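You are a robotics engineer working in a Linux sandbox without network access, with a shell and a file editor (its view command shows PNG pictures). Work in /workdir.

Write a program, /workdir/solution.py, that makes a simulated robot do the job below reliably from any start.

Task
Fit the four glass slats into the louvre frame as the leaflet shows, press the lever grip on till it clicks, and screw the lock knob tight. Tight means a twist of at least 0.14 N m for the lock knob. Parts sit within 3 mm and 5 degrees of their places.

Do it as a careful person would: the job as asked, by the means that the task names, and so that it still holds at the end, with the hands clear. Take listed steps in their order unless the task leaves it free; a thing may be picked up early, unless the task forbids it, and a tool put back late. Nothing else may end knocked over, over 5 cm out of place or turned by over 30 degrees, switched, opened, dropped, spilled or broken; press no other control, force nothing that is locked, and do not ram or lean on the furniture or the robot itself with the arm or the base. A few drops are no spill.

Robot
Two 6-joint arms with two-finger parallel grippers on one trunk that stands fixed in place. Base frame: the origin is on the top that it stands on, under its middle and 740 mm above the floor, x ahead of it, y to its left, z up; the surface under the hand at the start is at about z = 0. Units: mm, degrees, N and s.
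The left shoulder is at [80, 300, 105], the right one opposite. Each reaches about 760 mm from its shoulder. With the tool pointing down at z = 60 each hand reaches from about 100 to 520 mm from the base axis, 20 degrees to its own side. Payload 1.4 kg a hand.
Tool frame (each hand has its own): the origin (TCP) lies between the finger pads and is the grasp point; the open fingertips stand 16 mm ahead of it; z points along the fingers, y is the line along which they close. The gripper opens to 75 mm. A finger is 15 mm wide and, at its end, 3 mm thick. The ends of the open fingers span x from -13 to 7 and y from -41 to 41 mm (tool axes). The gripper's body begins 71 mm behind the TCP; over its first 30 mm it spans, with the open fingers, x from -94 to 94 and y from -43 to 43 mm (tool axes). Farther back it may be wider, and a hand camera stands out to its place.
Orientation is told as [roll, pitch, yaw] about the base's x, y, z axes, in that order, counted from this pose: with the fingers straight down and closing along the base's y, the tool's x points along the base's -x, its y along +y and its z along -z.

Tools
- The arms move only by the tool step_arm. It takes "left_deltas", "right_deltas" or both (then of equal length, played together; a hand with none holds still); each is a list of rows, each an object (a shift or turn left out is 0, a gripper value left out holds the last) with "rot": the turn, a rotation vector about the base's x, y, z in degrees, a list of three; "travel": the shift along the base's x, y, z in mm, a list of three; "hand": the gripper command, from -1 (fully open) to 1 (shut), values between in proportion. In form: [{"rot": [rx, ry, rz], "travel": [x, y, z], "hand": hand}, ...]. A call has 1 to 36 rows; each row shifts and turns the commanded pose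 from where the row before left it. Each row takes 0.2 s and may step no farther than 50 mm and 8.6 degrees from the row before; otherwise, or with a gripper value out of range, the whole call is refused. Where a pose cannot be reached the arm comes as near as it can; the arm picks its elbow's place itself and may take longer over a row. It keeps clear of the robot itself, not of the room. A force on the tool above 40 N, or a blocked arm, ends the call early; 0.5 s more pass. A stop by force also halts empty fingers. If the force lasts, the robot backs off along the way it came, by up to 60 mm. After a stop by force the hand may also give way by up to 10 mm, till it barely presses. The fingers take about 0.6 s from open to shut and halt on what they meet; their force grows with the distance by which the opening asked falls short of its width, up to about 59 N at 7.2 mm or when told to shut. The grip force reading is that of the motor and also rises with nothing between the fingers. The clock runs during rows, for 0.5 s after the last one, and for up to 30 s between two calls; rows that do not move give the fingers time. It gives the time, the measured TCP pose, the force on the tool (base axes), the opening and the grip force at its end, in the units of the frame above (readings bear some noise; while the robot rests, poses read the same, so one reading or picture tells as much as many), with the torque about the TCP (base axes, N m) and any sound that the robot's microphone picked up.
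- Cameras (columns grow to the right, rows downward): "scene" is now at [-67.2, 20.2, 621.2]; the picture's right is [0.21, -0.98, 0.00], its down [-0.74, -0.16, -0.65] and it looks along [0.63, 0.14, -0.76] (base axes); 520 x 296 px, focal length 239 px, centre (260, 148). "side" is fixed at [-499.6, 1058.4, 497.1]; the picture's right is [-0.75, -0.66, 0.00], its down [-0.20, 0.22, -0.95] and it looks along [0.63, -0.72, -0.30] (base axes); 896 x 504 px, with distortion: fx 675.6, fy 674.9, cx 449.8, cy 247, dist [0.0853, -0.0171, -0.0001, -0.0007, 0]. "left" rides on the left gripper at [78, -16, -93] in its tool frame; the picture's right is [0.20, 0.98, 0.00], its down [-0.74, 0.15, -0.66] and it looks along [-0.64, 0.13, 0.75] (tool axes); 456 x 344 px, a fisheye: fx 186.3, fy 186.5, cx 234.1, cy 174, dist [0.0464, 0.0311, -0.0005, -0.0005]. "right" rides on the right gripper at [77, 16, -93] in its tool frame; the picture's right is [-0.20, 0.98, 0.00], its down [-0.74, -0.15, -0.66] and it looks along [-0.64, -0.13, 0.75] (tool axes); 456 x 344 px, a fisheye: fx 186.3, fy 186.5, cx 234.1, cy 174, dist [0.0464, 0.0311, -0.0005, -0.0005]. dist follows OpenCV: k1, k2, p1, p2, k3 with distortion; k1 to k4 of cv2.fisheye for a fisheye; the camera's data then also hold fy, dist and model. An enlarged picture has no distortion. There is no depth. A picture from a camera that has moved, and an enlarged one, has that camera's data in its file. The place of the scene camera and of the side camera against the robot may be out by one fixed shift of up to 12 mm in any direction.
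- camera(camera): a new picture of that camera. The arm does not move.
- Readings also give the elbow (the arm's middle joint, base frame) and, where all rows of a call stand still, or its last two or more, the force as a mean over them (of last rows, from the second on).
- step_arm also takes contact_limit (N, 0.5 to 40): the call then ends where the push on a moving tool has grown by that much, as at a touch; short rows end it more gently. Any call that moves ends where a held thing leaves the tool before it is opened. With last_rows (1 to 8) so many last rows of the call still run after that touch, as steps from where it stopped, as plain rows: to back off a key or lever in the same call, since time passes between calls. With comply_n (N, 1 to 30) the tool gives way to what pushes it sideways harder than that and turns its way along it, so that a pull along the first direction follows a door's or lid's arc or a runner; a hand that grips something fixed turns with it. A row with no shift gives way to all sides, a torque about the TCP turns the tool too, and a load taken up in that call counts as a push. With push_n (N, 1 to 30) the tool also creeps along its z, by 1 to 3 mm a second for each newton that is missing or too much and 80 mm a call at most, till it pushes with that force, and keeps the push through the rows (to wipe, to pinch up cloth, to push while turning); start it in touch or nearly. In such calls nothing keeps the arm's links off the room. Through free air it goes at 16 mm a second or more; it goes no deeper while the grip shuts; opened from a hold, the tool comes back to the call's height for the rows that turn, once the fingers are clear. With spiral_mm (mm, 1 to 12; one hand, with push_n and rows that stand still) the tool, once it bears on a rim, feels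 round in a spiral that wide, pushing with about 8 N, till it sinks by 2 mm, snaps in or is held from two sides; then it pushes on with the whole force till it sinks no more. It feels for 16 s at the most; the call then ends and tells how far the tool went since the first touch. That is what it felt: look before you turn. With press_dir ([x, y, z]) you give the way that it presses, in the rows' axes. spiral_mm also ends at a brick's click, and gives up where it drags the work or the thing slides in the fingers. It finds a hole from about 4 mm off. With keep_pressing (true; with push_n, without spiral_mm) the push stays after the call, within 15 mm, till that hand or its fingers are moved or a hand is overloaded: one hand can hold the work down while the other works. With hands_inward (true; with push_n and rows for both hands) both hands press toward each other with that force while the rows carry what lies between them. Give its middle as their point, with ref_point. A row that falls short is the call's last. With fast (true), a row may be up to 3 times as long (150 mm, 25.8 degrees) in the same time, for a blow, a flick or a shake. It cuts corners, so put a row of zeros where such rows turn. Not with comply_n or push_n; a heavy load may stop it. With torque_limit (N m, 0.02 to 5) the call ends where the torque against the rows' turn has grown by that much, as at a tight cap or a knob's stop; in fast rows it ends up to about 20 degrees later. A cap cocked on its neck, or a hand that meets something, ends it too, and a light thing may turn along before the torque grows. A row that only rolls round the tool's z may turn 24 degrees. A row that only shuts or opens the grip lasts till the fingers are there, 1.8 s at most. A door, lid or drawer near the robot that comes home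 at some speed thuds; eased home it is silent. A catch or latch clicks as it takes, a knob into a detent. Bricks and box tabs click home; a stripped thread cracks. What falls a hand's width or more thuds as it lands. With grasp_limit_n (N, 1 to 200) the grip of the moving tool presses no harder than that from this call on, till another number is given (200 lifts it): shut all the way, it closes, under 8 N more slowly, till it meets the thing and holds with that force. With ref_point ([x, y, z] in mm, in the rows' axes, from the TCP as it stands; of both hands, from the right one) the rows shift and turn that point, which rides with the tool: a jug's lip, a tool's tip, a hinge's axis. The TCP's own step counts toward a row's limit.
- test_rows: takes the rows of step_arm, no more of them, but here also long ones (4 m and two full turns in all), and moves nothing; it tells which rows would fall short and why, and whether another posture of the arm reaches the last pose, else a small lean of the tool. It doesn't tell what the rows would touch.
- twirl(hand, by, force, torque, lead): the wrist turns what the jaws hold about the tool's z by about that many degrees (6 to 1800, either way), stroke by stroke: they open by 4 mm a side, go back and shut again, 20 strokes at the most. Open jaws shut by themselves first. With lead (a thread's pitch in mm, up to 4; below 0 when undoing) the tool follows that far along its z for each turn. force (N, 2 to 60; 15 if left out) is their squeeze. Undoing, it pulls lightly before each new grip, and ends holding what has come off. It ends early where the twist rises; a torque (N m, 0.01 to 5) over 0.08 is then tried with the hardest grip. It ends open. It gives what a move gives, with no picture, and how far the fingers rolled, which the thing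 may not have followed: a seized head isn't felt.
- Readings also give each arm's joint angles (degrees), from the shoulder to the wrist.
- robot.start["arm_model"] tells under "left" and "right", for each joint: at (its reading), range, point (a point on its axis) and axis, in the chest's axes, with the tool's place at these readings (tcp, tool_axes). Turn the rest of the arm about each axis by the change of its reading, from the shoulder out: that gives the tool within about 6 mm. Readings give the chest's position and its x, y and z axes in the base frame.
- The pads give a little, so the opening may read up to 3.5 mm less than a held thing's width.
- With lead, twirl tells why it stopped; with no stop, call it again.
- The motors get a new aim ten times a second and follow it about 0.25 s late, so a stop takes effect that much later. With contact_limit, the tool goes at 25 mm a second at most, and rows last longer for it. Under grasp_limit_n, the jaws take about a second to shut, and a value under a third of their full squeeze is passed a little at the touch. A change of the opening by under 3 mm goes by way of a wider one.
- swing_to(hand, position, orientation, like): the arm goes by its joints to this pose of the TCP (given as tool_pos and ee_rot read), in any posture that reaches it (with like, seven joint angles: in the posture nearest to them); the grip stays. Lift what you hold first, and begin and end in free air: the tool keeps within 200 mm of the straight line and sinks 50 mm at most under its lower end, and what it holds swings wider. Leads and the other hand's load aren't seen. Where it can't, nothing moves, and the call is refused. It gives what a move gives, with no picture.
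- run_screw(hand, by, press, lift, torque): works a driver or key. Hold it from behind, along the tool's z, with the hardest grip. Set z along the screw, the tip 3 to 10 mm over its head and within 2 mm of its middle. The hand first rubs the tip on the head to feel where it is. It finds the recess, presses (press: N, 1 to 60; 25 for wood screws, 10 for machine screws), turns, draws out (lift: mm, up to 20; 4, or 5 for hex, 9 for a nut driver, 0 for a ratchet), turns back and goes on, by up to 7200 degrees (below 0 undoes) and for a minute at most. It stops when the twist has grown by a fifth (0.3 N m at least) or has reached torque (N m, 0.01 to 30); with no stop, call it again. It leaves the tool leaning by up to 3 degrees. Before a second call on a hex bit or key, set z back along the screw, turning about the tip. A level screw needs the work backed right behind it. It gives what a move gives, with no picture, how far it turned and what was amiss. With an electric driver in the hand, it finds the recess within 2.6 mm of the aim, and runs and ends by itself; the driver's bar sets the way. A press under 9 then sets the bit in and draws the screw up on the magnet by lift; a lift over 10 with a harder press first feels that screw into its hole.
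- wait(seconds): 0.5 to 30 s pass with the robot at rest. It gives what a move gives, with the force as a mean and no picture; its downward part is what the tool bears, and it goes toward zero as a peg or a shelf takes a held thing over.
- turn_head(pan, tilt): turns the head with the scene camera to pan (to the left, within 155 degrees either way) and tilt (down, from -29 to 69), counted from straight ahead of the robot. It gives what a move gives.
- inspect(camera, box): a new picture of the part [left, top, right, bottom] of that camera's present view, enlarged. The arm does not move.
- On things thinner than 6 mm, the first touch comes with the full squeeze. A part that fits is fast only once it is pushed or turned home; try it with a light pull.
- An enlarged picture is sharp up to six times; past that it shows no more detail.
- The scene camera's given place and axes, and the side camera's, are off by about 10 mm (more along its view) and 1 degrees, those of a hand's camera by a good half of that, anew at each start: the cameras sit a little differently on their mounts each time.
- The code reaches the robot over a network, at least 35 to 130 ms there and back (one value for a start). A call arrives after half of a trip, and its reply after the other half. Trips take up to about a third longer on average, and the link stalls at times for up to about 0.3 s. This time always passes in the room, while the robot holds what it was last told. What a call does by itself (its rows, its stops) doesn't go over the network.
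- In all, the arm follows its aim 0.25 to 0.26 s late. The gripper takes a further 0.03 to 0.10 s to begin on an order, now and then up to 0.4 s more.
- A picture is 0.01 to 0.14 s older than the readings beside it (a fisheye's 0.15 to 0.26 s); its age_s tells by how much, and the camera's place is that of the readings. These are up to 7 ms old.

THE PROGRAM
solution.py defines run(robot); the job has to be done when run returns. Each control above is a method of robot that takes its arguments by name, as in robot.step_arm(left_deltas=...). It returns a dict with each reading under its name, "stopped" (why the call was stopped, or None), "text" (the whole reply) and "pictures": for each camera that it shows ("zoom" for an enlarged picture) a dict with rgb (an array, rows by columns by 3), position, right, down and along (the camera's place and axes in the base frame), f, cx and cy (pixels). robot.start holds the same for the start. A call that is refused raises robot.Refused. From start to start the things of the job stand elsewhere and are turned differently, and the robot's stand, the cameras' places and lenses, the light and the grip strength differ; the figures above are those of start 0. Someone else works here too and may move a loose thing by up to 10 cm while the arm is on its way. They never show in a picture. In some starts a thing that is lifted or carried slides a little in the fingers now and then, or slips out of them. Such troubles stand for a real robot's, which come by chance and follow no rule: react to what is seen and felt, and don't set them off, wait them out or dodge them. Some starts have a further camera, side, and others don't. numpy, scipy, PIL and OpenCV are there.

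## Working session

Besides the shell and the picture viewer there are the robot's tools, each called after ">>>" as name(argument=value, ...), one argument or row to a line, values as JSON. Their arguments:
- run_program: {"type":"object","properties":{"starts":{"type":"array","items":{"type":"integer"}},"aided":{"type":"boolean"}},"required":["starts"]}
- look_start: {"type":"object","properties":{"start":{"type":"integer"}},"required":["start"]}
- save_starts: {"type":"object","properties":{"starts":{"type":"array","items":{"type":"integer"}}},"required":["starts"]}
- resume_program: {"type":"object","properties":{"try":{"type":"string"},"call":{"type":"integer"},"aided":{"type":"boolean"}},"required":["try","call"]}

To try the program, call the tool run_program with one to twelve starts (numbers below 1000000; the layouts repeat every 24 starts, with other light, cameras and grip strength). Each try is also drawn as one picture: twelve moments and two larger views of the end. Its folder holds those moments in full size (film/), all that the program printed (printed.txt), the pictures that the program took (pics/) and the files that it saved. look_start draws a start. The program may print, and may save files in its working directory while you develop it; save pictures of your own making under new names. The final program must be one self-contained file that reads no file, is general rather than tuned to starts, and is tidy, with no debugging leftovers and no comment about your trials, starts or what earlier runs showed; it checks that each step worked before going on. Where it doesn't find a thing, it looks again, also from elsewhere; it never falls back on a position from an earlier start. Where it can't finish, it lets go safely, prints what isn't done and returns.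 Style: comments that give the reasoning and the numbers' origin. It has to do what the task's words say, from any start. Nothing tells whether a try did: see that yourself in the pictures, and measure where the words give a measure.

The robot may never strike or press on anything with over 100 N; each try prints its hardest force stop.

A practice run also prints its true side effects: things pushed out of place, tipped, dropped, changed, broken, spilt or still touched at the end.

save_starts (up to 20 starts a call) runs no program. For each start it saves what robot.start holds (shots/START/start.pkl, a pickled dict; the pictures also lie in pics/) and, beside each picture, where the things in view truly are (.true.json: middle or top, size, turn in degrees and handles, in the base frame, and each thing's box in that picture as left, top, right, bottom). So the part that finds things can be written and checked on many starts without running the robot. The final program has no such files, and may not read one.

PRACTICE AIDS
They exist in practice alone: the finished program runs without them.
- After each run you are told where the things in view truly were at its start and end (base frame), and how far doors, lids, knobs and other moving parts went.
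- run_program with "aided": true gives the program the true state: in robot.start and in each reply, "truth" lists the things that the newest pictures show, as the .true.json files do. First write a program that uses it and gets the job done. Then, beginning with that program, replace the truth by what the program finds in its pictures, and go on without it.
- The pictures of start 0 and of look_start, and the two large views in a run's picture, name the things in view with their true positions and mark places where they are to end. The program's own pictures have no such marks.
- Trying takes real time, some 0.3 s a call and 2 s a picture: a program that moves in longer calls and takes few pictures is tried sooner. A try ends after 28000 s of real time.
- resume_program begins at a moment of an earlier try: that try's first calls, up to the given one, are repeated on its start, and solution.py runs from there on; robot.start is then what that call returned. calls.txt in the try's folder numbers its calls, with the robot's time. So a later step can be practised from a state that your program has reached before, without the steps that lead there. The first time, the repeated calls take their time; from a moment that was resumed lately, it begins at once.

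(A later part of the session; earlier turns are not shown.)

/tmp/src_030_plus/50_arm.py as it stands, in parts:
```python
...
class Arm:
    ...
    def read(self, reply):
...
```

```bash
cd /workdir && for s in 172 175; do echo == $s; dev/g 036_start$s 'DROP\|fallen\| scoop \|TROUBLE\|width\|look right\|mount' 30 150; done
```

```text
== 172
10 mount left [-1.9 -0.9 -7.4 -0.2 -0.3 0.4] [0.9 0.9]
23 width 4.7 49.80
27 DROP 0 173.8 [6.7 -151.6 220.3]
27 TROUBLE fit_slat Trouble('dropped on purpose')
44 mount right [2.1 -5.7 6.9 -0.0 0.0 0.2] [0.9 0.8 ]
47 look right [16.3 -2.1 -3.3 -4.1 -1.9 0.9] 0.5 171 [1.4 2.0 0.6 0.2 0.1 0.1]
47 look right [15.6 -4.0 -3.6 -4.4 -1.8 0.9] 0.6 174 [1.4 2.2 0.6 0.2 0.1 0.1]
49 look right [9.4 -2.2 -10.0 -4.1 -0.8 2.5] 0.6 183 [1.1 1.5 0.7 0.2 0.1 0.1]
49 look right [10.1 -4.3 -9.6 -4.4 -0.8 2.5] 0.6 198 [0.9 0.9 0.6 0.1 0.1 0.1]
51 look right [-5.3 -3.8 -8.6 -0.4 0.0 0.6] 0.6 146 [1.6 2.1 1. 0.2 0.2 0.3 ]
51 look right [-3.9 -2.0 -9.3 -0.3 -0.1 0.9] 0.6 127 [2.1 2.7 3.0 0.2 0.2 0.3]
53 look right [-0.7 0.9 -0.2 0.2 0.0 0.0] 0.5 178 [1.1 1.0 0.6 0.1 0.1 0.1]
53 look right [-1.3 1.6 0.0 0.3 0.1 0.0] 0.5 179 [1.3 1.2 0.7 0.2 0.1 0.1]
55 look right [-0.6 -1.2 -4.0 0.6 -0.4 0.0] 0.7 269 [0.9 1.0 0.9 0.1 0.1 0.1]
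57 look right [-0.5 1.5 -0.7 -0.6 0.1 -0.1] 0.5 141 [1.5 1.5 1.2 0.1 0.1 0.1]
57 look right [-0.8 2.1 -1.9 -0.6 0.2 -0.2] 0.5 138 [1.9 1.6 1.6 0.1 0.2 0.2]
57 TROUBLE fit_slat Trouble('the right camera does not recognise the frame')
68 mount left [0.3 0.0 -0.2 -0.0 -0.1 0.0] [0.9 0.9]
89 mount right [-0.0 -0.0 -0.3 -0.0 0.0 0.0] [0.9 0.8]
92 look right [15.9 -2.1 -3.4 -4.1 -1.9 0.8] 0.5 158 [1.4 2.0 0.6 0.2 0.1 0.1]
92 look right [16.1 -4.6 -3.1 -4.4 -1.9 0.7] 0.5 160 [1.4 2.1 0.6 0.2 0.1 0.1]
94 look right [9.3 -2.1 -9.2 -4.0 -0.8 2.5 ] 0.6 185 [1.1 1.5 0.7 0.2 0.1 0.1]
94 look right [9.7 -4.2 -9. -4.3 -0.8 2.5] 0.6 190 [1.1 1.5 0.7 0.2 0.1 0.1]
96 look right [16.6 -0.5 -1.5 -4.0 -2.1 0.3] 0.5 106 [2.4 2.3 3.1 0.2 0.3 0.4]
96 look right [56.7 -52.0 -47.8 3.1 6.3 1.0] 0.2 61 [4.3 4.3 3.0 0.4 0.5 0.5 ]
98 look right [11.8 0.6 -6.1 -4.2 -1.3 0.5] 0.5 181 [1.3 1.2 0.7 0.1 0.1 0.1]
98 look right [87.6 -11.2 69.1 -2.1 -2.2 -1.5] 0.3 119 [1.4 2.5 0.9 0.4 0.2 0.2]
100 look right [19.4 -3.8 -3.7 -3.9 -1.1 1.4 ] 0.7 261 [1.0 1.4 0.9 0.1 0.1 0.1]
102 look right [-3.8 -0. 0.6 -0.5 0.0 -0.1 ] 0.5 137 [1.3 1.3 1.0 0.1 0.1 0.1]
102 look right [-4.4 -0.8 -0.0 -0.7 0.1 -0.1] 0.5 142 [2.0 1.6 1.6 0.1 0.2 0.2]
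== 175
10 mount left [3.7 7.2 -5.9 0.1 -0.3 0.1 ] [0.9 0.8]
24 width 4.7 59.80
28 DROP 0 57.5 [-31.7 -245.5 195.2]
28 TROUBLE fit_slat Trouble('dropped on purpose')
40 mount right [-0.9 -2.0 -3.2 0.3 0.6 0.0] [0.8 0.7]
43 look right [3.4 8.0 2.9 -0.0 -4.1 4.8] 0.6 212 [1.5 1.6 0.6 0.2 0.1 0.1]
43 look right [-56.2 -7.6 -20.4 3.7 -3.4 7.7] 0.5 153 [1.8 3.1 0.7 0.4 0.2 0.2]
45 look right [-19.0 3.4 10.2 -0.3 -6.2 3.7] 0.4 99 [1.7 2.8 2.3 0.4 0.3 0.1]
45 look right [-20.2 6.8 -15.5 -0.9 -2.1 5.9] 0.3 107 [2.4 3.1 2.6 0.4 0.3 0.1]
47 look right [4.3 4.0 2.0 -0.0 -4.8 4.3] 0.6 157 [1.4 2.2 2.1 0.2 0.2 0.2]
47 look right [-0.4 8.9 -2.0 0.0 -4.1 5.5] 0.5 155 [1.8 2.8 2.1 0.3 0.2 0.3]
49 look right [-11.5 -13.9 16.2 5.3 -3.3 -1.4] 0.2 98 [1.6 2.6 1.2 0.4 0.2 0.1]
49 look right [-46.9 -6.4 -4.3 0.7 -4.9 3.4] 0.2 53 [3.9 3.8 2.0 0.7 0.5 0.3 ]
51 look right [8.5 5.9 6.4 0.3 -4.0 4.6] 0.7 299 [1.0 1.1 0.8 0.1 0.1 0.1]
53 look right [-8.8 -0.4 4.6 -0.7 0.2 0.4] 0.6 189 [1.2 1.2 0.9 0.1 0.1 0.1]
53 look right [-10.2 -1.0 5.0 -0.8 0.4 0.5] 0.6 183 [1.5 1.4 1.2 0.2 0.1 0.1]
53 TROUBLE fit_slat Trouble('the right camera does not recognise the frame')
64 mount left [0.3 0.3 -0.7 0.0 -0.1 0.0] [0.9 0.8]
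80 mount right [-0.3 0.1 -0.2 0.0 0.1 -0.0] [0.8 0.7]
83 look right [4.4 7.9 2.8 -0.2 -4.3 4.8] 0.6 226 [1.4 1.6 0.6 0.2 0.1 0.1]
85 look right [-2.7 0.5 0.1 0.0 -0.1 -0.1 ] 0.2 75 [1.5 1.5 1.5 0.2 0.2 0.1]
85 look right [15.8 -5.0 2.5 -0.3 0.8 0.5] 0.5 148 [1.6 2.3 1.1 0.3 0.2 0.1]
87 look right [-1.0 0.2 -1.8 0.7 -0.4 -0.0] 0.6 164 [1.0 1.5 1.3 0.1 0.1 0.1]
87 look right [0.0 2.4 -2.5 1.1 -0.5 -0.0] 0.6 171 [1.3 2.7 2.1 0.2 0.2 0.2]
89 look right [9.5 -0.3 5.1 0.7 0.6 1.0] 0.5 177 [1.0 1.1 0.8 0.1 0.1 0.1]
89 look right [12.1 -4.2 8.2 0.3 0.9 0.8] 0.5 201 [1.2 1.4 0.8 0.2 0.1 0.1]
91 look right [7.4 -6.0 -3.9 0.7 0.3 0.2] 0.7 315 [0.9 0.9 0.7 0.1 0.1 0.1]
93 look right [-2.0 -1.9 2.2 -0.4 0.2 0.2] 0.5 181 [1.0 1.1 0.9 0.1 0.1 0.1]
93 look right [-2.7 -3.6 3.9 -0.6 0.4 0.1] 0.6 189 [1.4 1.5 1.2 0.2 0.1 0.1]
93 TROUBLE fit_slat Trouble('the right camera does not recognise the frame')
```

```bash
cd /workdir && awk '$1>=66 && $1<=76' runs/036_start169/log.txt | sed 's/  */ /g' | cut -c1-200; echo; awk '$1>=118 && $1<=125' runs/036_start174/log.txt | sed 's/  */ /g' | cut -c1-200; grep -l 'left the tool' runs/*/printed.txt
```

```text
66 170s f33 creep [ -39.21 -293.42 139.86] [-0.91 -0.12 0.74] [ 0.07 -0.06 -0.12 0.22 -0.08 0.1 ] [ 0.9 -1.5 1.1]
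67 175s f33 creep [ -39.21 -293.42 85.86] [-0.18 -1.15 2.05] [ 0.05 0.01 -0.46 0.31 -0.08 0.18] [0.1 0.8 0.3]
68 176s f33 width 4.60 59.50
69 180s f33 creep [ -39.21 -293.42 125.86] [ 1.47 -0.01 -1.11] [-0.15 -0.22 0.72 -0.93 0.02 -0.12] [ 0.1 0.7 -3.1]
70 180s f34 look left [ 0.54 -1.02 -0.36 0.04 -0.06 0.21] 0.80 130 [0.43 0.36 0.47 0.09 0.1 0.11]
70 180s f35 slat [-3.51 -1.03 -6.87 -0.79 2.87 0.12] 0.78 112 0.97 [ -1.66 -293.26 90.78] ERR [ 0.3 -1.3 3.8]
70 180s f36 slat [ 1.71 -0.24 -0.77 -0.17 1.45 -0.32] 0.59 86 0.94 [ 3.56 -292.49 96.89] ERR [ 5.6 -0.5 9.9]
70 180s f37 slat [ -1.75 -0.71 -13.31 -0.4 1.9 -0.02] 0.93 114 1.00 [ 0.12 -292.93 84.34] ERR [ 2.1 -0.9 -2.7]
71 182s f37 creep [ -39.67 -293.24 144.73] [ 3.38 -1.6 3.79] [-0.15 -0.72 0.81 -1.69 0.42 0. ] [-0.2 0.4 -1.1]
72 183s f37 TEXT step_arm stopped in row 1 (left hand): the held thing left the tool; the commanded pose is now the measured one
73 184s f37 TROUBLE fit_slat Trouble('the left arm stopped in row 1 (left hand): the held thing left the tool; the commanded pose is now the measured one')
74 186s f37 bear (0, 0, 0) (0, 0, 0) [ -36.57 -294.46 147.49] 57.40 [ 0.2 -0.6 -0.1] [ 0.01 -0.04 0.03]
76 190s f37 creep [ -36.57 -294.46 192.49] [-1.03 -2.65 3.18] [ 0.23 -0.05 -0.5 -0.11 -0.02 0.31] [ 0.2 0.4 -0.3]

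118 313s f57 creep [ -25.32 -208.15 97.85] [1.31 3.14 0.85] [-0.11 -0.16 0.09 0.42 0.5 -0.37] [0. 0. 0.5]
118 313s f57 scooping [(array([ 26., -205., 61.]), 16, -90.0)]
119 314s f57 width 4.60 59.60
120 317s f57 creep [ -25.32 -208.15 127.85] [ 1.77 1.08 -7.55] [-0.06 0.62 1.05 -1.18 0.62 -0.05] [ 0.9 0.4 -2.6]
121 317s f58 look left [ 0.28 -1.68 -0.21 0.32 -0.01 0.11] 0.69 184 [0.33 0.18 0.25 0.07 0.08 0.09]
121 317s f59 slat [ 0.62 0.58 3.47 0.38 -1.13 -0.4 ] 0.94 132 1.00 [ 25.15 -211.97 82.49] ERR [ 0.1 -1. 1.5]
122 320s f59 TEXT step_arm stopped in row 9 (left hand): the held thing left the tool; the commanded pose is now the measured one
123 320s f59 TROUBLE fit_slat Trouble('the left arm stopped in row 9 (left hand): the held thing left the tool; the commanded pose is now the measured one')
124 323s f59 bear (0, 0, 0) (0, 0, 0) [ -11.12 -243.88 195.98] 65.80 [ 0.4 0.6 -1.1] [-0.03 -0.05 0. ]
runs/018_start2/printed.txt
runs/023_start61/printed.txt
runs/024_start72/printed.txt
runs/026_start78/printed.txt
runs/027_start121/printed.txt
runs/028_start150/printed.txt
runs/036_start169/printed.txt
runs/036_start174/printed.txt
```

```bash
cd /workdir && cat dev/lib.py dev/exp14.py; cat /tmp/F.py; cat src/20_shapes.py; grep -n "def tool_pose" -A8 src/*.py
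```

```text
import glob,json,pickle,sys,time,os
os.environ.setdefault('OMP_NUM_THREADS','1');os.environ.setdefault('OPENBLAS_NUM_THREADS','1')
for _f in sorted(glob.glob('/workdir/src/[1-8]*.py')): exec(compile(open(_f).read(),_f,'exec'))
def log(*a): print(*a)
sys.path.insert(0,'/workdir/dev')
from mont import montage
np.set_printoptions(precision=2,suppress=True,linewidth=220)
def loadpic(f):
    d=json.load(open(f[:-4]+'.json')); d['rgb']=cv2.imread(f)[...,::-1].copy(); return d
def overlay(view,items,scale=2,text=''):
    im=cv2.resize(np.ascontiguousarray(view.rgb[...,::-1]).astype(np.uint8),None,fx=scale,fy=scale,interpolation=cv2.INTER_CUBIC)
    for body,T,others in items:
        o=Outline(view,body,T,list(others),4)
        if len(o.points)<1: continue
        off,lk=o.nearest_edges(2)
        for p,ok in zip(o.pixels,(abs(off)<1.2)&(lk>.15)):
            cv2.circle(im,tuple(np.round(((p+.5)*scale-.5)*16).astype(int)),14,(255,255,0) if ok else (255,0,255),-1,cv2.LINE_AA,4)
    cv2.putText(im,text,(3,14),0,0.5,(0,255,255),1)
    return im
def rpy(a): return Rotation.from_euler('xyz',a,degrees=True).as_matrix()@DOWN
def mkview(d):
    v=View.__new__(View);v.__dict__.update(d);return v
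def bgr(v): return np.ascontiguousarray(v.rgb[...,::-1]).astype(np.uint8)
def mksolids(L): return [Solid(**d) for d in L]
class FakeRobot:
    def __init__(s,n): s.start=pickle.load(open(f'/workdir/shots/{n}/start.pkl','rb'))
def truth_of(n):
    out={}
    for f in glob.glob(f'/workdir/shots/{n}/pics/*.true.json'):
        d=json.load(open(f))
        for t in (d if isinstance(d,list) else d.get('things',[])): out[t['name']]=t
    return out
def fake_bench(n,done=True):
    b=Bench(FakeRobot(n));tr=truth_of(n);F=np.array(tr['louvre frame']['centre'])*[1,1,0];P={}
    for a in b.arms: a.base=shift(-F)
    if done: b.racked={};b.fitted={s:moved(SLAT,SEATS[s]) for s in SLOTS}
    for p in (GRIP,KNOB):
        if p.name in tr:
            t=tr[p.name];P[p]=pose(rot(Z*90)@rot(Y*t['tilt']),np.array(t['centre'])-F);b.loose[p]=P[p]
    return b,P,F
def true_of(*n): return ''
def run(robot):
    _D.update(k=9, dropped=True)
    robot.start = dict(robot.start, pictures={c: robot.camera(camera=c)['pictures'][c] for c in ('scene', 'left', 'right')})
    bench = Bench(robot)
    F = np.array(_F + [0.]); bench.racked = {}
    for y in SLOTS[:3]: bench.note_slat(y)
    for a in bench.arms: a.stand_at(shift(-F)); a.take_over()
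    for a in bench.arms: a.travel(bench.parking(a), bench.obstacles())
    bench.take_bearings()
    print('recovered' if attempt(bench, fit_slat, SLOTS[3]) or attempt(bench, recover) and attempt(bench, fit_slat, SLOTS[3]) else 'FAILED')
    persist(bench, stand_back)
_F=[315,90]
# ---------------------------------------------------------------- shapes
# The kit's dimensions, measured by triangulation in enlarged pictures (to about 0.3 mm).

BOARD_TOP = 12.0
BOARD_X, BOARD_Y = (-150, 190), (-410, 310)
SLOTS = (133.5, 44.5, -44.5, -133.5)  # y of the channel pairs, in the leaflet's order
RACK = (-250.0, -293.0, -336.0, -379.0)  # y of the grooves in which the slats wait
CHANNEL_TOP, CHANNEL_FLOOR, RACK_TOP = 105.5, 22.0, 34.0
SLAT_HALF = np.array([95.0, 2.5, 50.0])
GROOVES = {y: shift([0, y, BOARD_TOP + SLAT_HALF[2]]) for y in RACK}  # the poses of slats in the rack
SEATS = {y: shift([0, y, CHANNEL_FLOOR + SLAT_HALF[2]]) for y in SLOTS}  # and in the frame
SLAT_WEIGHT = 2.33  # 95 cm3 of glass at 2.5 g/cm3
PIN_FOOT, PIN_LENGTH = np.array([-101.1, 0.0, 100.0]), 24.0
STUD_FOOT, STUD_LENGTH = np.array([-113.2, -89.0, 85.0]), 12.0


def both_sides(low, high):
    return (low, high), (-high, -low)


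def frame_solids():
    solids = [block("board", BOARD_X, BOARD_Y, (0, BOARD_TOP))]
    solids += [block("red", xs, (-195.7, 195.7), (12, 81)) for xs in both_sides(104.3, 121.8)]
    solids += [block("red", (-104.3, 104.3), ys, (12, 81)) for ys in both_sides(180.8, 195.7)]
    solids += [block("metal", xs, (-180.8, 180.8), (42, 79.5)) for xs in both_sides(100, 104.3)]
    solids += [block("metal", xs, (y - 6.1, y + 6.1), (17.5, CHANNEL_TOP))
               for xs in both_sides(83, 100.5) for y in SLOTS]
    solids += [lathe("metal", [(9, 96), (9, 100)], PIN_FOOT, 24),
               lathe("metal", [(4, 100), (4, 122), (2.9, 124)], PIN_FOOT, 16),
               lathe("metal", [(9, 82), (9, 85)], STUD_FOOT, 24),
               lathe("metal", [(3, 85), (3, 96), (2, 97)], STUD_FOOT, 16)]
    return solids


def board_fittings():
    """Rack, corner blocks, lever stem and a peg: they hide edges, but have too little contrast to be fitted."""
    solids = [block("vague", (-103, 103), (y - 9, y + 9), (12, RACK_TOP)) for y in RACK]
    solids += [block("vague", xs, ys, (12, 25))
               for xs in both_sides(95, 136) for ys in both_sides(168, 210)]
    solids += [block("vague", (-106, -96), (-8, 8), (40, 96)), lathe("vague", [(3, 12), (3, 26)], (40, 265), 8)]
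    return solids


FRAME, FITTINGS = frame_solids(), board_fittings()
TABLE = block("table", (-260, 230), (-470, 520), (-10, 0))
# The leaflet leans back behind the board; all along that side is kept clear.
LEAFLET = convex("vague", [(x, y, z) for x, z in ((195, 0), (275, 275), (450, 275), (450, 0)) for y in (-400, 260)])
GROUND = block("table", (-2000, 2000), (-2000, 2000), (-1000, 0))
SLAT = [block("glass", *np.c_[-SLAT_HALF, SLAT_HALF])]


class Part:
    """A round part that goes on a post. Its origin is its middle, and z points away from its hole's mouth."""

    def __init__(self, name, body, marks, tilts, post_foot, post_length):
        self.name, self.body, self.tilts = name, body, tilts  # tilts: those at which it can rest
        self.looks = body + marks  # marks are thin discs: the faces and holes that show as edges
        self.corners = [np.unique(solid.edges.reshape(-1, 3), axis=0) for solid in body]
        self.radius, _, self.half = np.vstack(self.corners).max(0)
        self.seat, self.post_length = shift(post_foot + Z * self.half), post_length

    def height(self, R):
        """Of its middle over what it rests on."""
        return -(np.vstack(self.corners) @ R[2]).min()

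    def span(self, direction):
        """The opening of fingers that close on it about along that direction: they square it."""
        return 2 * (self.half if abs(direction[2]) > 0.7 else self.radius)


def disc(material, radius, z):
    return lathe(material, [(radius, z - 0.02), (radius, z + 0.02)])


GRIP = Part("lever grip", [lathe("black", [(10, -20), (10, 16), (6, 20)])],
            [disc("hole", 5.3, -20)], (0, 90), PIN_FOOT, PIN_LENGTH)
KNOB = Part("lock knob", [lathe("brass", [(8, -9), (8, -3)]), lathe("brass", [(13.8, -3), (13.8, 9)])],
            [disc("brass face", 13.8, 9), disc("hole", 3.3, 9.04), disc("hole", 3.9, -9)],
            (0, 46, 65, 90, 180), STUD_FOOT, STUD_LENGTH)

# A finger in sections from its tip back, fitted to its outline at several openings:
# z, rear x, front x, then y (from the pad outward) of the inner face, the outer face at
# the rear and the outer face at the front.
FINGER = [(16.0, -5.2, 5.5, 0.0, 1.6, 2.65),
          (7.8, -13.55, 5.65, 0.0, 2.0, 4.1),
          (-11.6, -27.5, 5.95, 0.0, 2.5, 7.4),
          (-51.8, -68.5, 6.15, 3.9, 6.0, 24.05)]


def finger_solids(side, sections=FINGER):
    rings = [[(rear, side * inner, z), (front, side * inner, z),
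              (rear, side * out_rear, z), (front, side * out_front, z)]
             for z, rear, front, inner, out_rear, out_front in sections]
    return [convex("finger", a + b) for a, b in zip(rings, rings[1:])]


FINGERS = {side: finger_solids(side) for side in (-1, 1)}
FINGER_ENDS = [(x, 0, 16) for x in (-13, 7)]  # from the data sheet: what meets a surface first
PALM = block("finger", (-94, 8), (-43, 43), (-101, -62))
WRIST = block("finger", (-76, -12), (-32, 32), (-200, -101))


def fingers(width):
    return [s.moved(shift(Y * side * width / 2)) for side in (-1, 1) for s in FINGERS[side]]


def knuckles(width):
    return [block("finger", (-82, 6.2), ys, (-66, -51.8)) for ys in both_sides(width / 2 + 4, width / 2 + 25)]


src/10_geometry.py:100:def tool_pose(p, lean=0.0, yaw=0.0):
src/10_geometry.py-101-    """The tool at p, its fingers leaning from straight down toward the heading yaw."""
src/10_geometry.py-102-    return pose(rot(Z * yaw) @ rot(-Y * lean) @ DOWN, p)
src/10_geometry.py-103-
src/10_geometry.py-104-
src/10_geometry.py-105-def spread(mm, degrees):
src/10_geometry.py-106-    """The covariance of the six steps of nudge(), from their standard deviations."""
src/10_geometry.py-107-    return np.diag(np.r_[np.broadcast_to(mm, 3), np.broadcast_to(degrees, 3)] ** 2.0)
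src/10_geometry.py-108-
```

View /workdir/runs/036_start183/film.png

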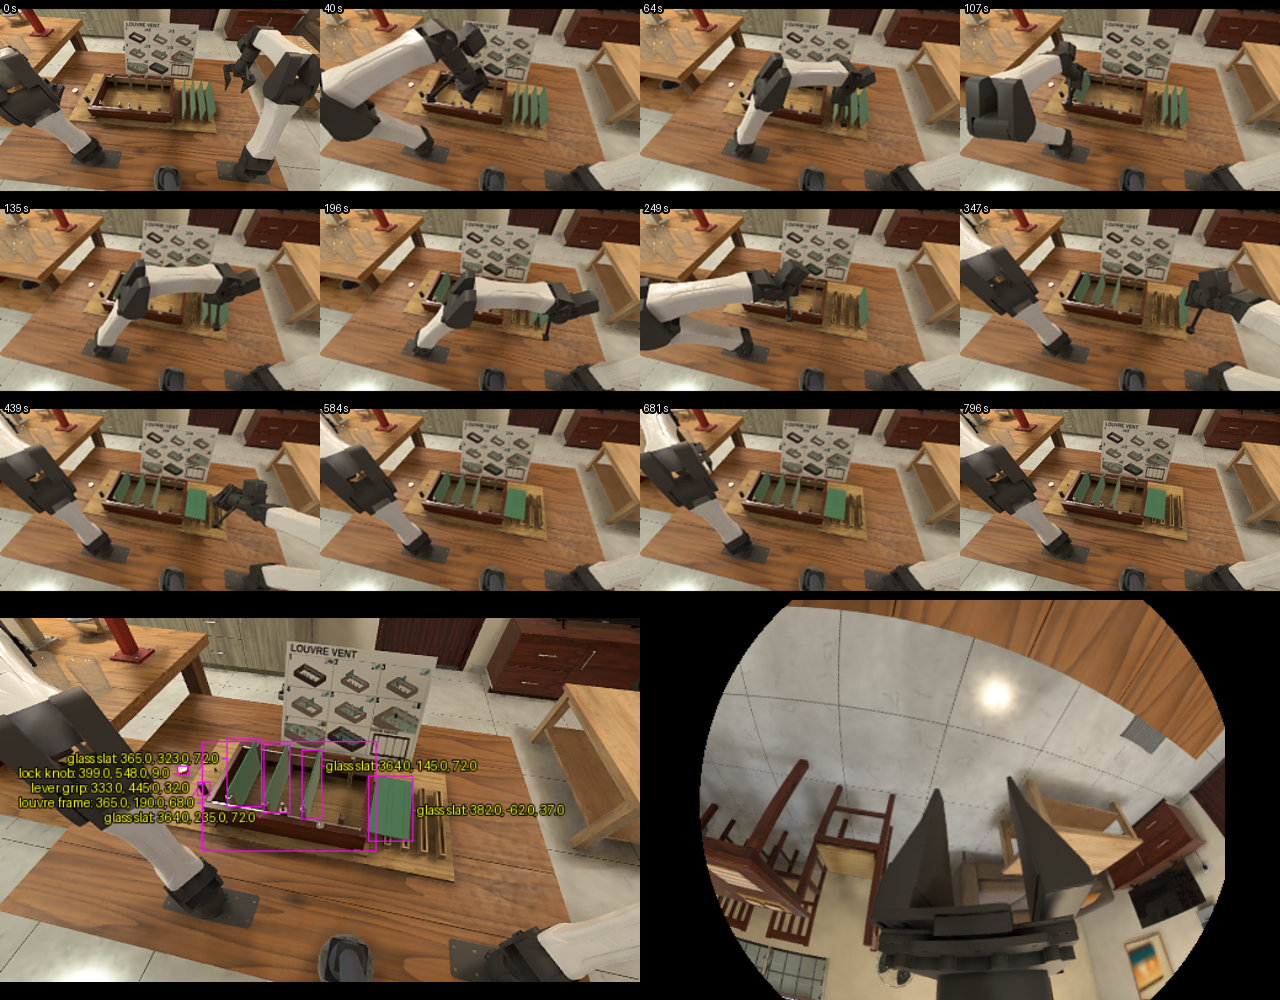

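```bash
cd /workdir && for d in runs/0[12]*_start* runs/030*; do f=$d/log.txt; [ -f $f ] || f=$d/printed.txt; grep -H 'TROUBLE.*\(left the tool\|has left the fingers\|not seen in the fingers\)' $f 2>/dev/null | cut -c1-150; done; ls -d runs/02[3-9]* runs/030* | wc -l
```

```text
runs/023_start61/log.txt:331 820s f140 TROUBLE the left arm stopped in row 5 (left hand): the held thing left the tool; the commanded pose is now the 
runs/023_start61/log.txt:356 866s f144 TROUBLE the left arm stopped in row 5 (left hand): the held thing left the tool; the commanded pose is now the 
runs/024_start72/log.txt:179 444s f100 TROUBLE the left arm stopped in row 9 (left hand): the held thing left the tool; the commanded pose is now the 
runs/026_start109/log.txt:74 184s f54 TROUBLE the slat is not seen in the fingers
runs/026_start78/log.txt:171 453s f88 TROUBLE the left arm stopped in row 22 (left hand): the held thing left the tool; the commanded pose is now the 
runs/027_start121/log.txt:204 510s f106 TROUBLE fit_knob Trouble('the left arm stopped in row 27 (left hand): the held thing left the tool; the comman
runs/028_start150/log.txt:140 356s f87 TROUBLE fit_slat Trouble('the right arm stopped in row 12 (right hand): the held thing left the tool; the comma
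82
```

```bash
cd /workdir && awk '$1>=134 && $1<=146' runs/028_start150/log.txt | sed 's/  */ /g' | cut -c1-160; ls runs/028_start150; cat dev/fallen_cases.pkl | python3 -c "
import pickle,sys,numpy as np
np.set_printoptions(precision=2,suppress=True)
d=pickle.loads(sys.stdin.buffer.read()); print(type(d), len(d)); 
for k in (d.items() if isinstance(d,dict) else d): print(str(k)[:400].replace('\n',' '))" | cut -c1-260 | head -14; cat src/40_chain.py; grep -n "def clearance" -A22 src/10_geometry.py
```

```text
134 342s f85 creep [ -28.46 -379.07 140.14] [ 0.62 -0.01 -1.06] [ 0.07 0.01 0.28 -0.4 0.16 -0.09] [-0.1 0.3 0.1]
135 347s f85 creep [ -28.46 -379.07 86.14] [ 0.73 -0.37 -0.45] [-0.07 0.27 -0.08 -0.09 0.06 -0.16] [ 0.7 0.3 -0.1]
136 348s f85 width 4.60 59.60
137 352s f85 creep [ -28.46 -379.07 126.13] [ 2.28 0.28 -0.34] [ 0.06 -0.01 0.27 -0.81 0.27 0.07] [ 0.3 -0.1 -3. ]
138 352s f86 look right [-0.02 -0.39 -0.63 0.02 0.16 -0.04] 0.80 105 [0.44 0.55 1.03 0.12 0.13 0.1 ]
138 352s f87 slat [ 1.1 -0.17 -0.32 -0.06 -0.23 0.26] 0.90 127 1.00 [ 3.82 -378.26 102.11] ERR [ 2.8 -0.3 0.1]
139 355s f87 TEXT step_arm stopped in row 12 (right hand): the held thing left the tool; the commanded pose is now the measured one
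140 356s f87 TROUBLE fit_slat Trouble('the right arm stopped in row 12 (right hand): the held thing left the tool; the commanded pose is now the measured one')
141 358s f87 bear (0, 0, 0) (0, 0, 0) [ -2.16 -315.99 172.85] 24.11 [1. 0.2 0.4] [ 0.02 0. -0.01]
143 362s f87 creep [ -2.16 -315.99 217.85] [1.49 0.84 1.02] [ 0.12 -0.13 0.08 -0.54 0.22 0.03] [-0.9 -0.1 -1.7]
144 362s f88 look right [-0.36 0.29 -1.09 -0.1 0.04 0.06] 0.88 164 [0.54 0.48 0.81 0.11 0.11 0.09]
144 362s f89 slat [ 0.01 -3.27 0.69 3.28 -0.01 -0.04] 0.49 27 0.70 [ 0.01 -339.27 62.69] ERR [ 14. -20.3 25.7]
144 362s f90 slat [ 0.01 -3.52 0.12 3.9 -0.03 -0.13] 0.49 27 0.70 [ 0.01 -339.52 62.12] ERR [ 14. -20.5 25.1]
144 362s f91 slat [ 0.02 -3.53 1.43 3.23 -0.02 -0.05] 0.49 27 0.68 [ 0.02 -339.53 63.43] ERR [ 14. -20.5 26.4]
144 362s f92 slat [-0.38 -1.12 14.28 1.12 -0.43 -0.12] 0.42 25 0.64 [ -0.38 -337.12 76.28] ERR [ 13.6 -18.1 39.3]
144 362s f93 slat [-0.75 -0.13 19.3 0.32 -0.89 -0.02] 0.47 41 0.64 [ -0.75 -336.13 81.3 ] ERR [ 13.3 -17.1 44.3]
144 362s f93 TROUBLE fit_slat Trouble('no slat is seen in the rack')
145 365s f93 bear (0, 0, 0) (0, 0, 0) [ -1.56 -315.37 219.28] 24.01 [-0.1 0.1 0.2] [ 0.01 -0.03 0.01]
calls.txt
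film
film.png
log.txt
pics
printed.txt
rec.pkl
solution.py
<class 'dict'> 12
('168', (2, array([[   1.  ,    0.  ,    0.  ,   21.  ],        [   0.  ,    0.92,    0.39, -208.  ],        [   0.  ,   -0.39,    0.92,   59.  ],        [   0.  ,    0.  ,    0.  ,    1.  ]])))
('169', (0, array([[   0.81,   -0.57,    0.13,   21.18],        [   0.11,   -0.07,   -0.99, -120.55],        [   0.57,    0.82,    0.  ,   66.73],        [   0.  ,    0.  ,    0.  ,    1.  ]])))
('172', (0, array([[   1.  ,    0.  ,    0.  ,   49.  ],        [   0.  ,    0.86,    0.52, -214.  ],        [   0.  ,   -0.52,    0.86,   56.  ],        [   0.  ,    0.  ,    0.  ,    1.  ]])))
('173', (3, array([[   1.  ,    0.  ,   -0.01,   23.97],        [  -0.  ,   -0.65,   -0.76, -288.6 ],        [  -0.01,    0.76,   -0.65,   48.29],        [   0.  ,    0.  ,    0.  ,    1.  ]])))
('174', (0, array([[   1.  ,    0.  ,    0.  ,   25.  ],        [   0.  ,    0.97,    0.24, -204.  ],        [   0.  ,   -0.24,    0.97,   61.  ],        [   0.  ,    0.  ,    0.  ,    1.  ]])))
('175', (0, array([[   1.  ,    0.  ,    0.  ,    3.  ],        [   0.  ,    0.63,    0.78, -218.  ],        [   0.  ,   -0.78,    0.63,   67.  ],        [   0.  ,    0.  ,    0.  ,    1.  ]])))
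('177', (1, array([[   1.  ,    0.01,   -0.02,   24.64],        [   0.  ,    0.63,    0.78, -247.18],        [   0.02,   -0.78,    0.63,   44.05],        [   0.  ,    0.  ,    0.  ,    1.  ]])))
('178', (1, array([[   1.  ,   -0.  ,    0.  ,    9.42],        [   0.  ,   -0.02,   -1.  , -250.97],        [   0.  ,    1.  ,   -0.02,   34.45],        [   0.  ,    0.  ,    0.  ,    1.  ]])))
('179', (2, array([[   0.81,   -0.58,    0.06,   26.54],        [   0.05,   -0.03,   -1.  , -125.82],        [   0.58,    0.81,    0.  ,   69.21],        [   0.  ,    0.  ,    0.  ,    1.  ]])))
('181', (3, array([[   1.  ,    0.  ,    0.04,   22.34],        [   0.04,   -0.52,   -0.86, -399.89],        [   0.02,    0.86,   -0.52,   29.59],        [   0.  ,    0.  ,    0.  ,    1.  ]])))
('182', (3, array([[   1.  ,    0.  ,   -0.01,   16.65],        [   0.01,   -0.02,    1.  , -387.02],        [   0.  ,   -1.  ,   -0.02,   35.68],        [   0.  ,    0.  ,    0.  ,    1.  ]])))
('190', (1, array([[   1.  ,    0.  ,   -0.02,   18.74],        [   0.02,    0.68,    0.74, -215.27],        [   0.02,   -0.74,    0.68,   68.01],        [   0.  ,    0.  ,    0.  ,    1.  ]])))
# ---------------------------------------------------------------- arms

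class Chain:
    """Kinematics of one arm in base axes, for many postures at once."""

    USED = [0, 1, 3, 4, 5, 6]  # the third of the seven readings belongs to no joint

    def __init__(self, model, chest):
        self.at, span, self.points, axes = (np.array(model[key], float)[self.USED]
                                            for key in ("at", "range", "point", "axis"))
        self.points, self.axes = self.points + chest, unit(axes)
        self.low, self.high = span.T
        self.home = pose(Rotation.from_matrix(np.transpose(model["tool_axes"])).as_matrix(),
                         np.add(model["tcp"], chest))
        self.crosses = np.cross(np.eye(3), self.axes[:, None])
        # The elbow's range ends, for planning, where the arm is straight.
        self.low[2] = self.at[2] - angle(*np.diff(self.points[1:4], axis=0))

    def forward(self, q):
        """Tool poses, and their change (mm and degrees, base axes) for a degree of each joint."""
        turns = np.radians(q - self.at)[..., None, None]
        T = np.tile(np.eye(4), np.shape(q)[:-1] + (1, 1))
        link, points, axes = T.copy(), [], []
        for k, (point, axis, cross) in enumerate(zip(self.points, self.axes, self.crosses)):
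            points.append(T[..., :3, :3] @ point + T[..., :3, 3])
            axes.append(T[..., :3, :3] @ axis)
            R = np.eye(3) + np.sin(turns[..., k, :, :]) * cross + (1 - np.cos(turns[..., k, :, :])) * (cross @ cross)
            link[..., :3, :3], link[..., :3, 3] = R, point - R @ point
            T = T @ link
        T = T @ self.home
        points, axes = np.stack(points, -2), np.stack(axes, -2)
        travel = np.radians(np.cross(axes, T[..., None, :3, 3] - points))
        return T, np.concatenate([travel, axes], -1).swapaxes(-1, -2)

    def inverse(self, goals):
        """Elbow-up joint angles for a list of tool poses; NaN where there are none."""
        goals = np.reshape(goals, (-1, 4, 4))
        wrist = goals[:, :3] @ inv(self.home) @ np.r_[self.points[5], 1] - self.points[0]
        heading = heading_of(wrist.T)
        twist = (np.degrees(np.arctan2(-goals[:, 0, 1], goals[:, 1, 1])) - heading + 180) % 360 - 180
        q = np.tile([0.0, 20, 90, 50, 90, 0], (len(goals), 1))
        q[:, 0], q[:, 5] = heading * self.axes[0, 2], -twist * (self.axes[5] @ self.home[:3, 2])
        scale = np.array([1, 1, 1, 3, 3, 3])  # a degree counts as 3 mm
        open_ = np.arange(len(goals))
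        for _ in range(25):
            T, slopes = self.forward(q[open_])
            miss = scale * np.c_[goals[open_, :3, 3] - T[:, :3, 3],
                                 rotvec(goals[open_, :3, :3] @ T[:, :3, :3].swapaxes(1, 2))]
            far = norm(miss, axis=1) > 0.01
            open_, miss, slopes = open_[far], miss[far], scale[:, None] * slopes[far]
            if not far.any():
                break
            step = np.linalg.solve(slopes.swapaxes(1, 2) @ slopes + 1e-3 * np.eye(6),
                                   slopes.swapaxes(1, 2) @ miss[..., None])[..., 0]
            q[open_] += step * np.minimum(1, 25 / abs(step).max(1, keepdims=True))
            q[:, 2] = np.maximum(q[:, 2], self.low[2] + 2)
        q[open_] = np.nan
        return q

    def margin(self, q, kept=0):
        """Degrees left to the nearest end of a joint's range."""
        return np.nan_to_num(np.minimum(q - self.low, self.high - q) - kept, nan=-99).min(-1)


171:def clearance(points, poses, solids):
172-    """For each pose the least distance of the points that it carries from the solids."""
173-    poses = np.reshape(poses, (-1, 4, 4))
174-    placed = points @ poses[:, :3, :3].swapaxes(1, 2) + poses[:, None, :3, 3]
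175-    return np.min([solid.distance(placed).min(1) for solid in solids], 0)
176-
177-
178-def first_hit(solids, eye, rays):
179-    """For each ray the index of the solid that it meets first (-1: none), and how far off."""
180-    reach = np.array([solid.hit(eye, rays) for solid in solids])
181-    nearest = reach.min(0)
182-    return np.where(np.isfinite(nearest), reach.argmin(0), -1), nearest
183-
184-
```

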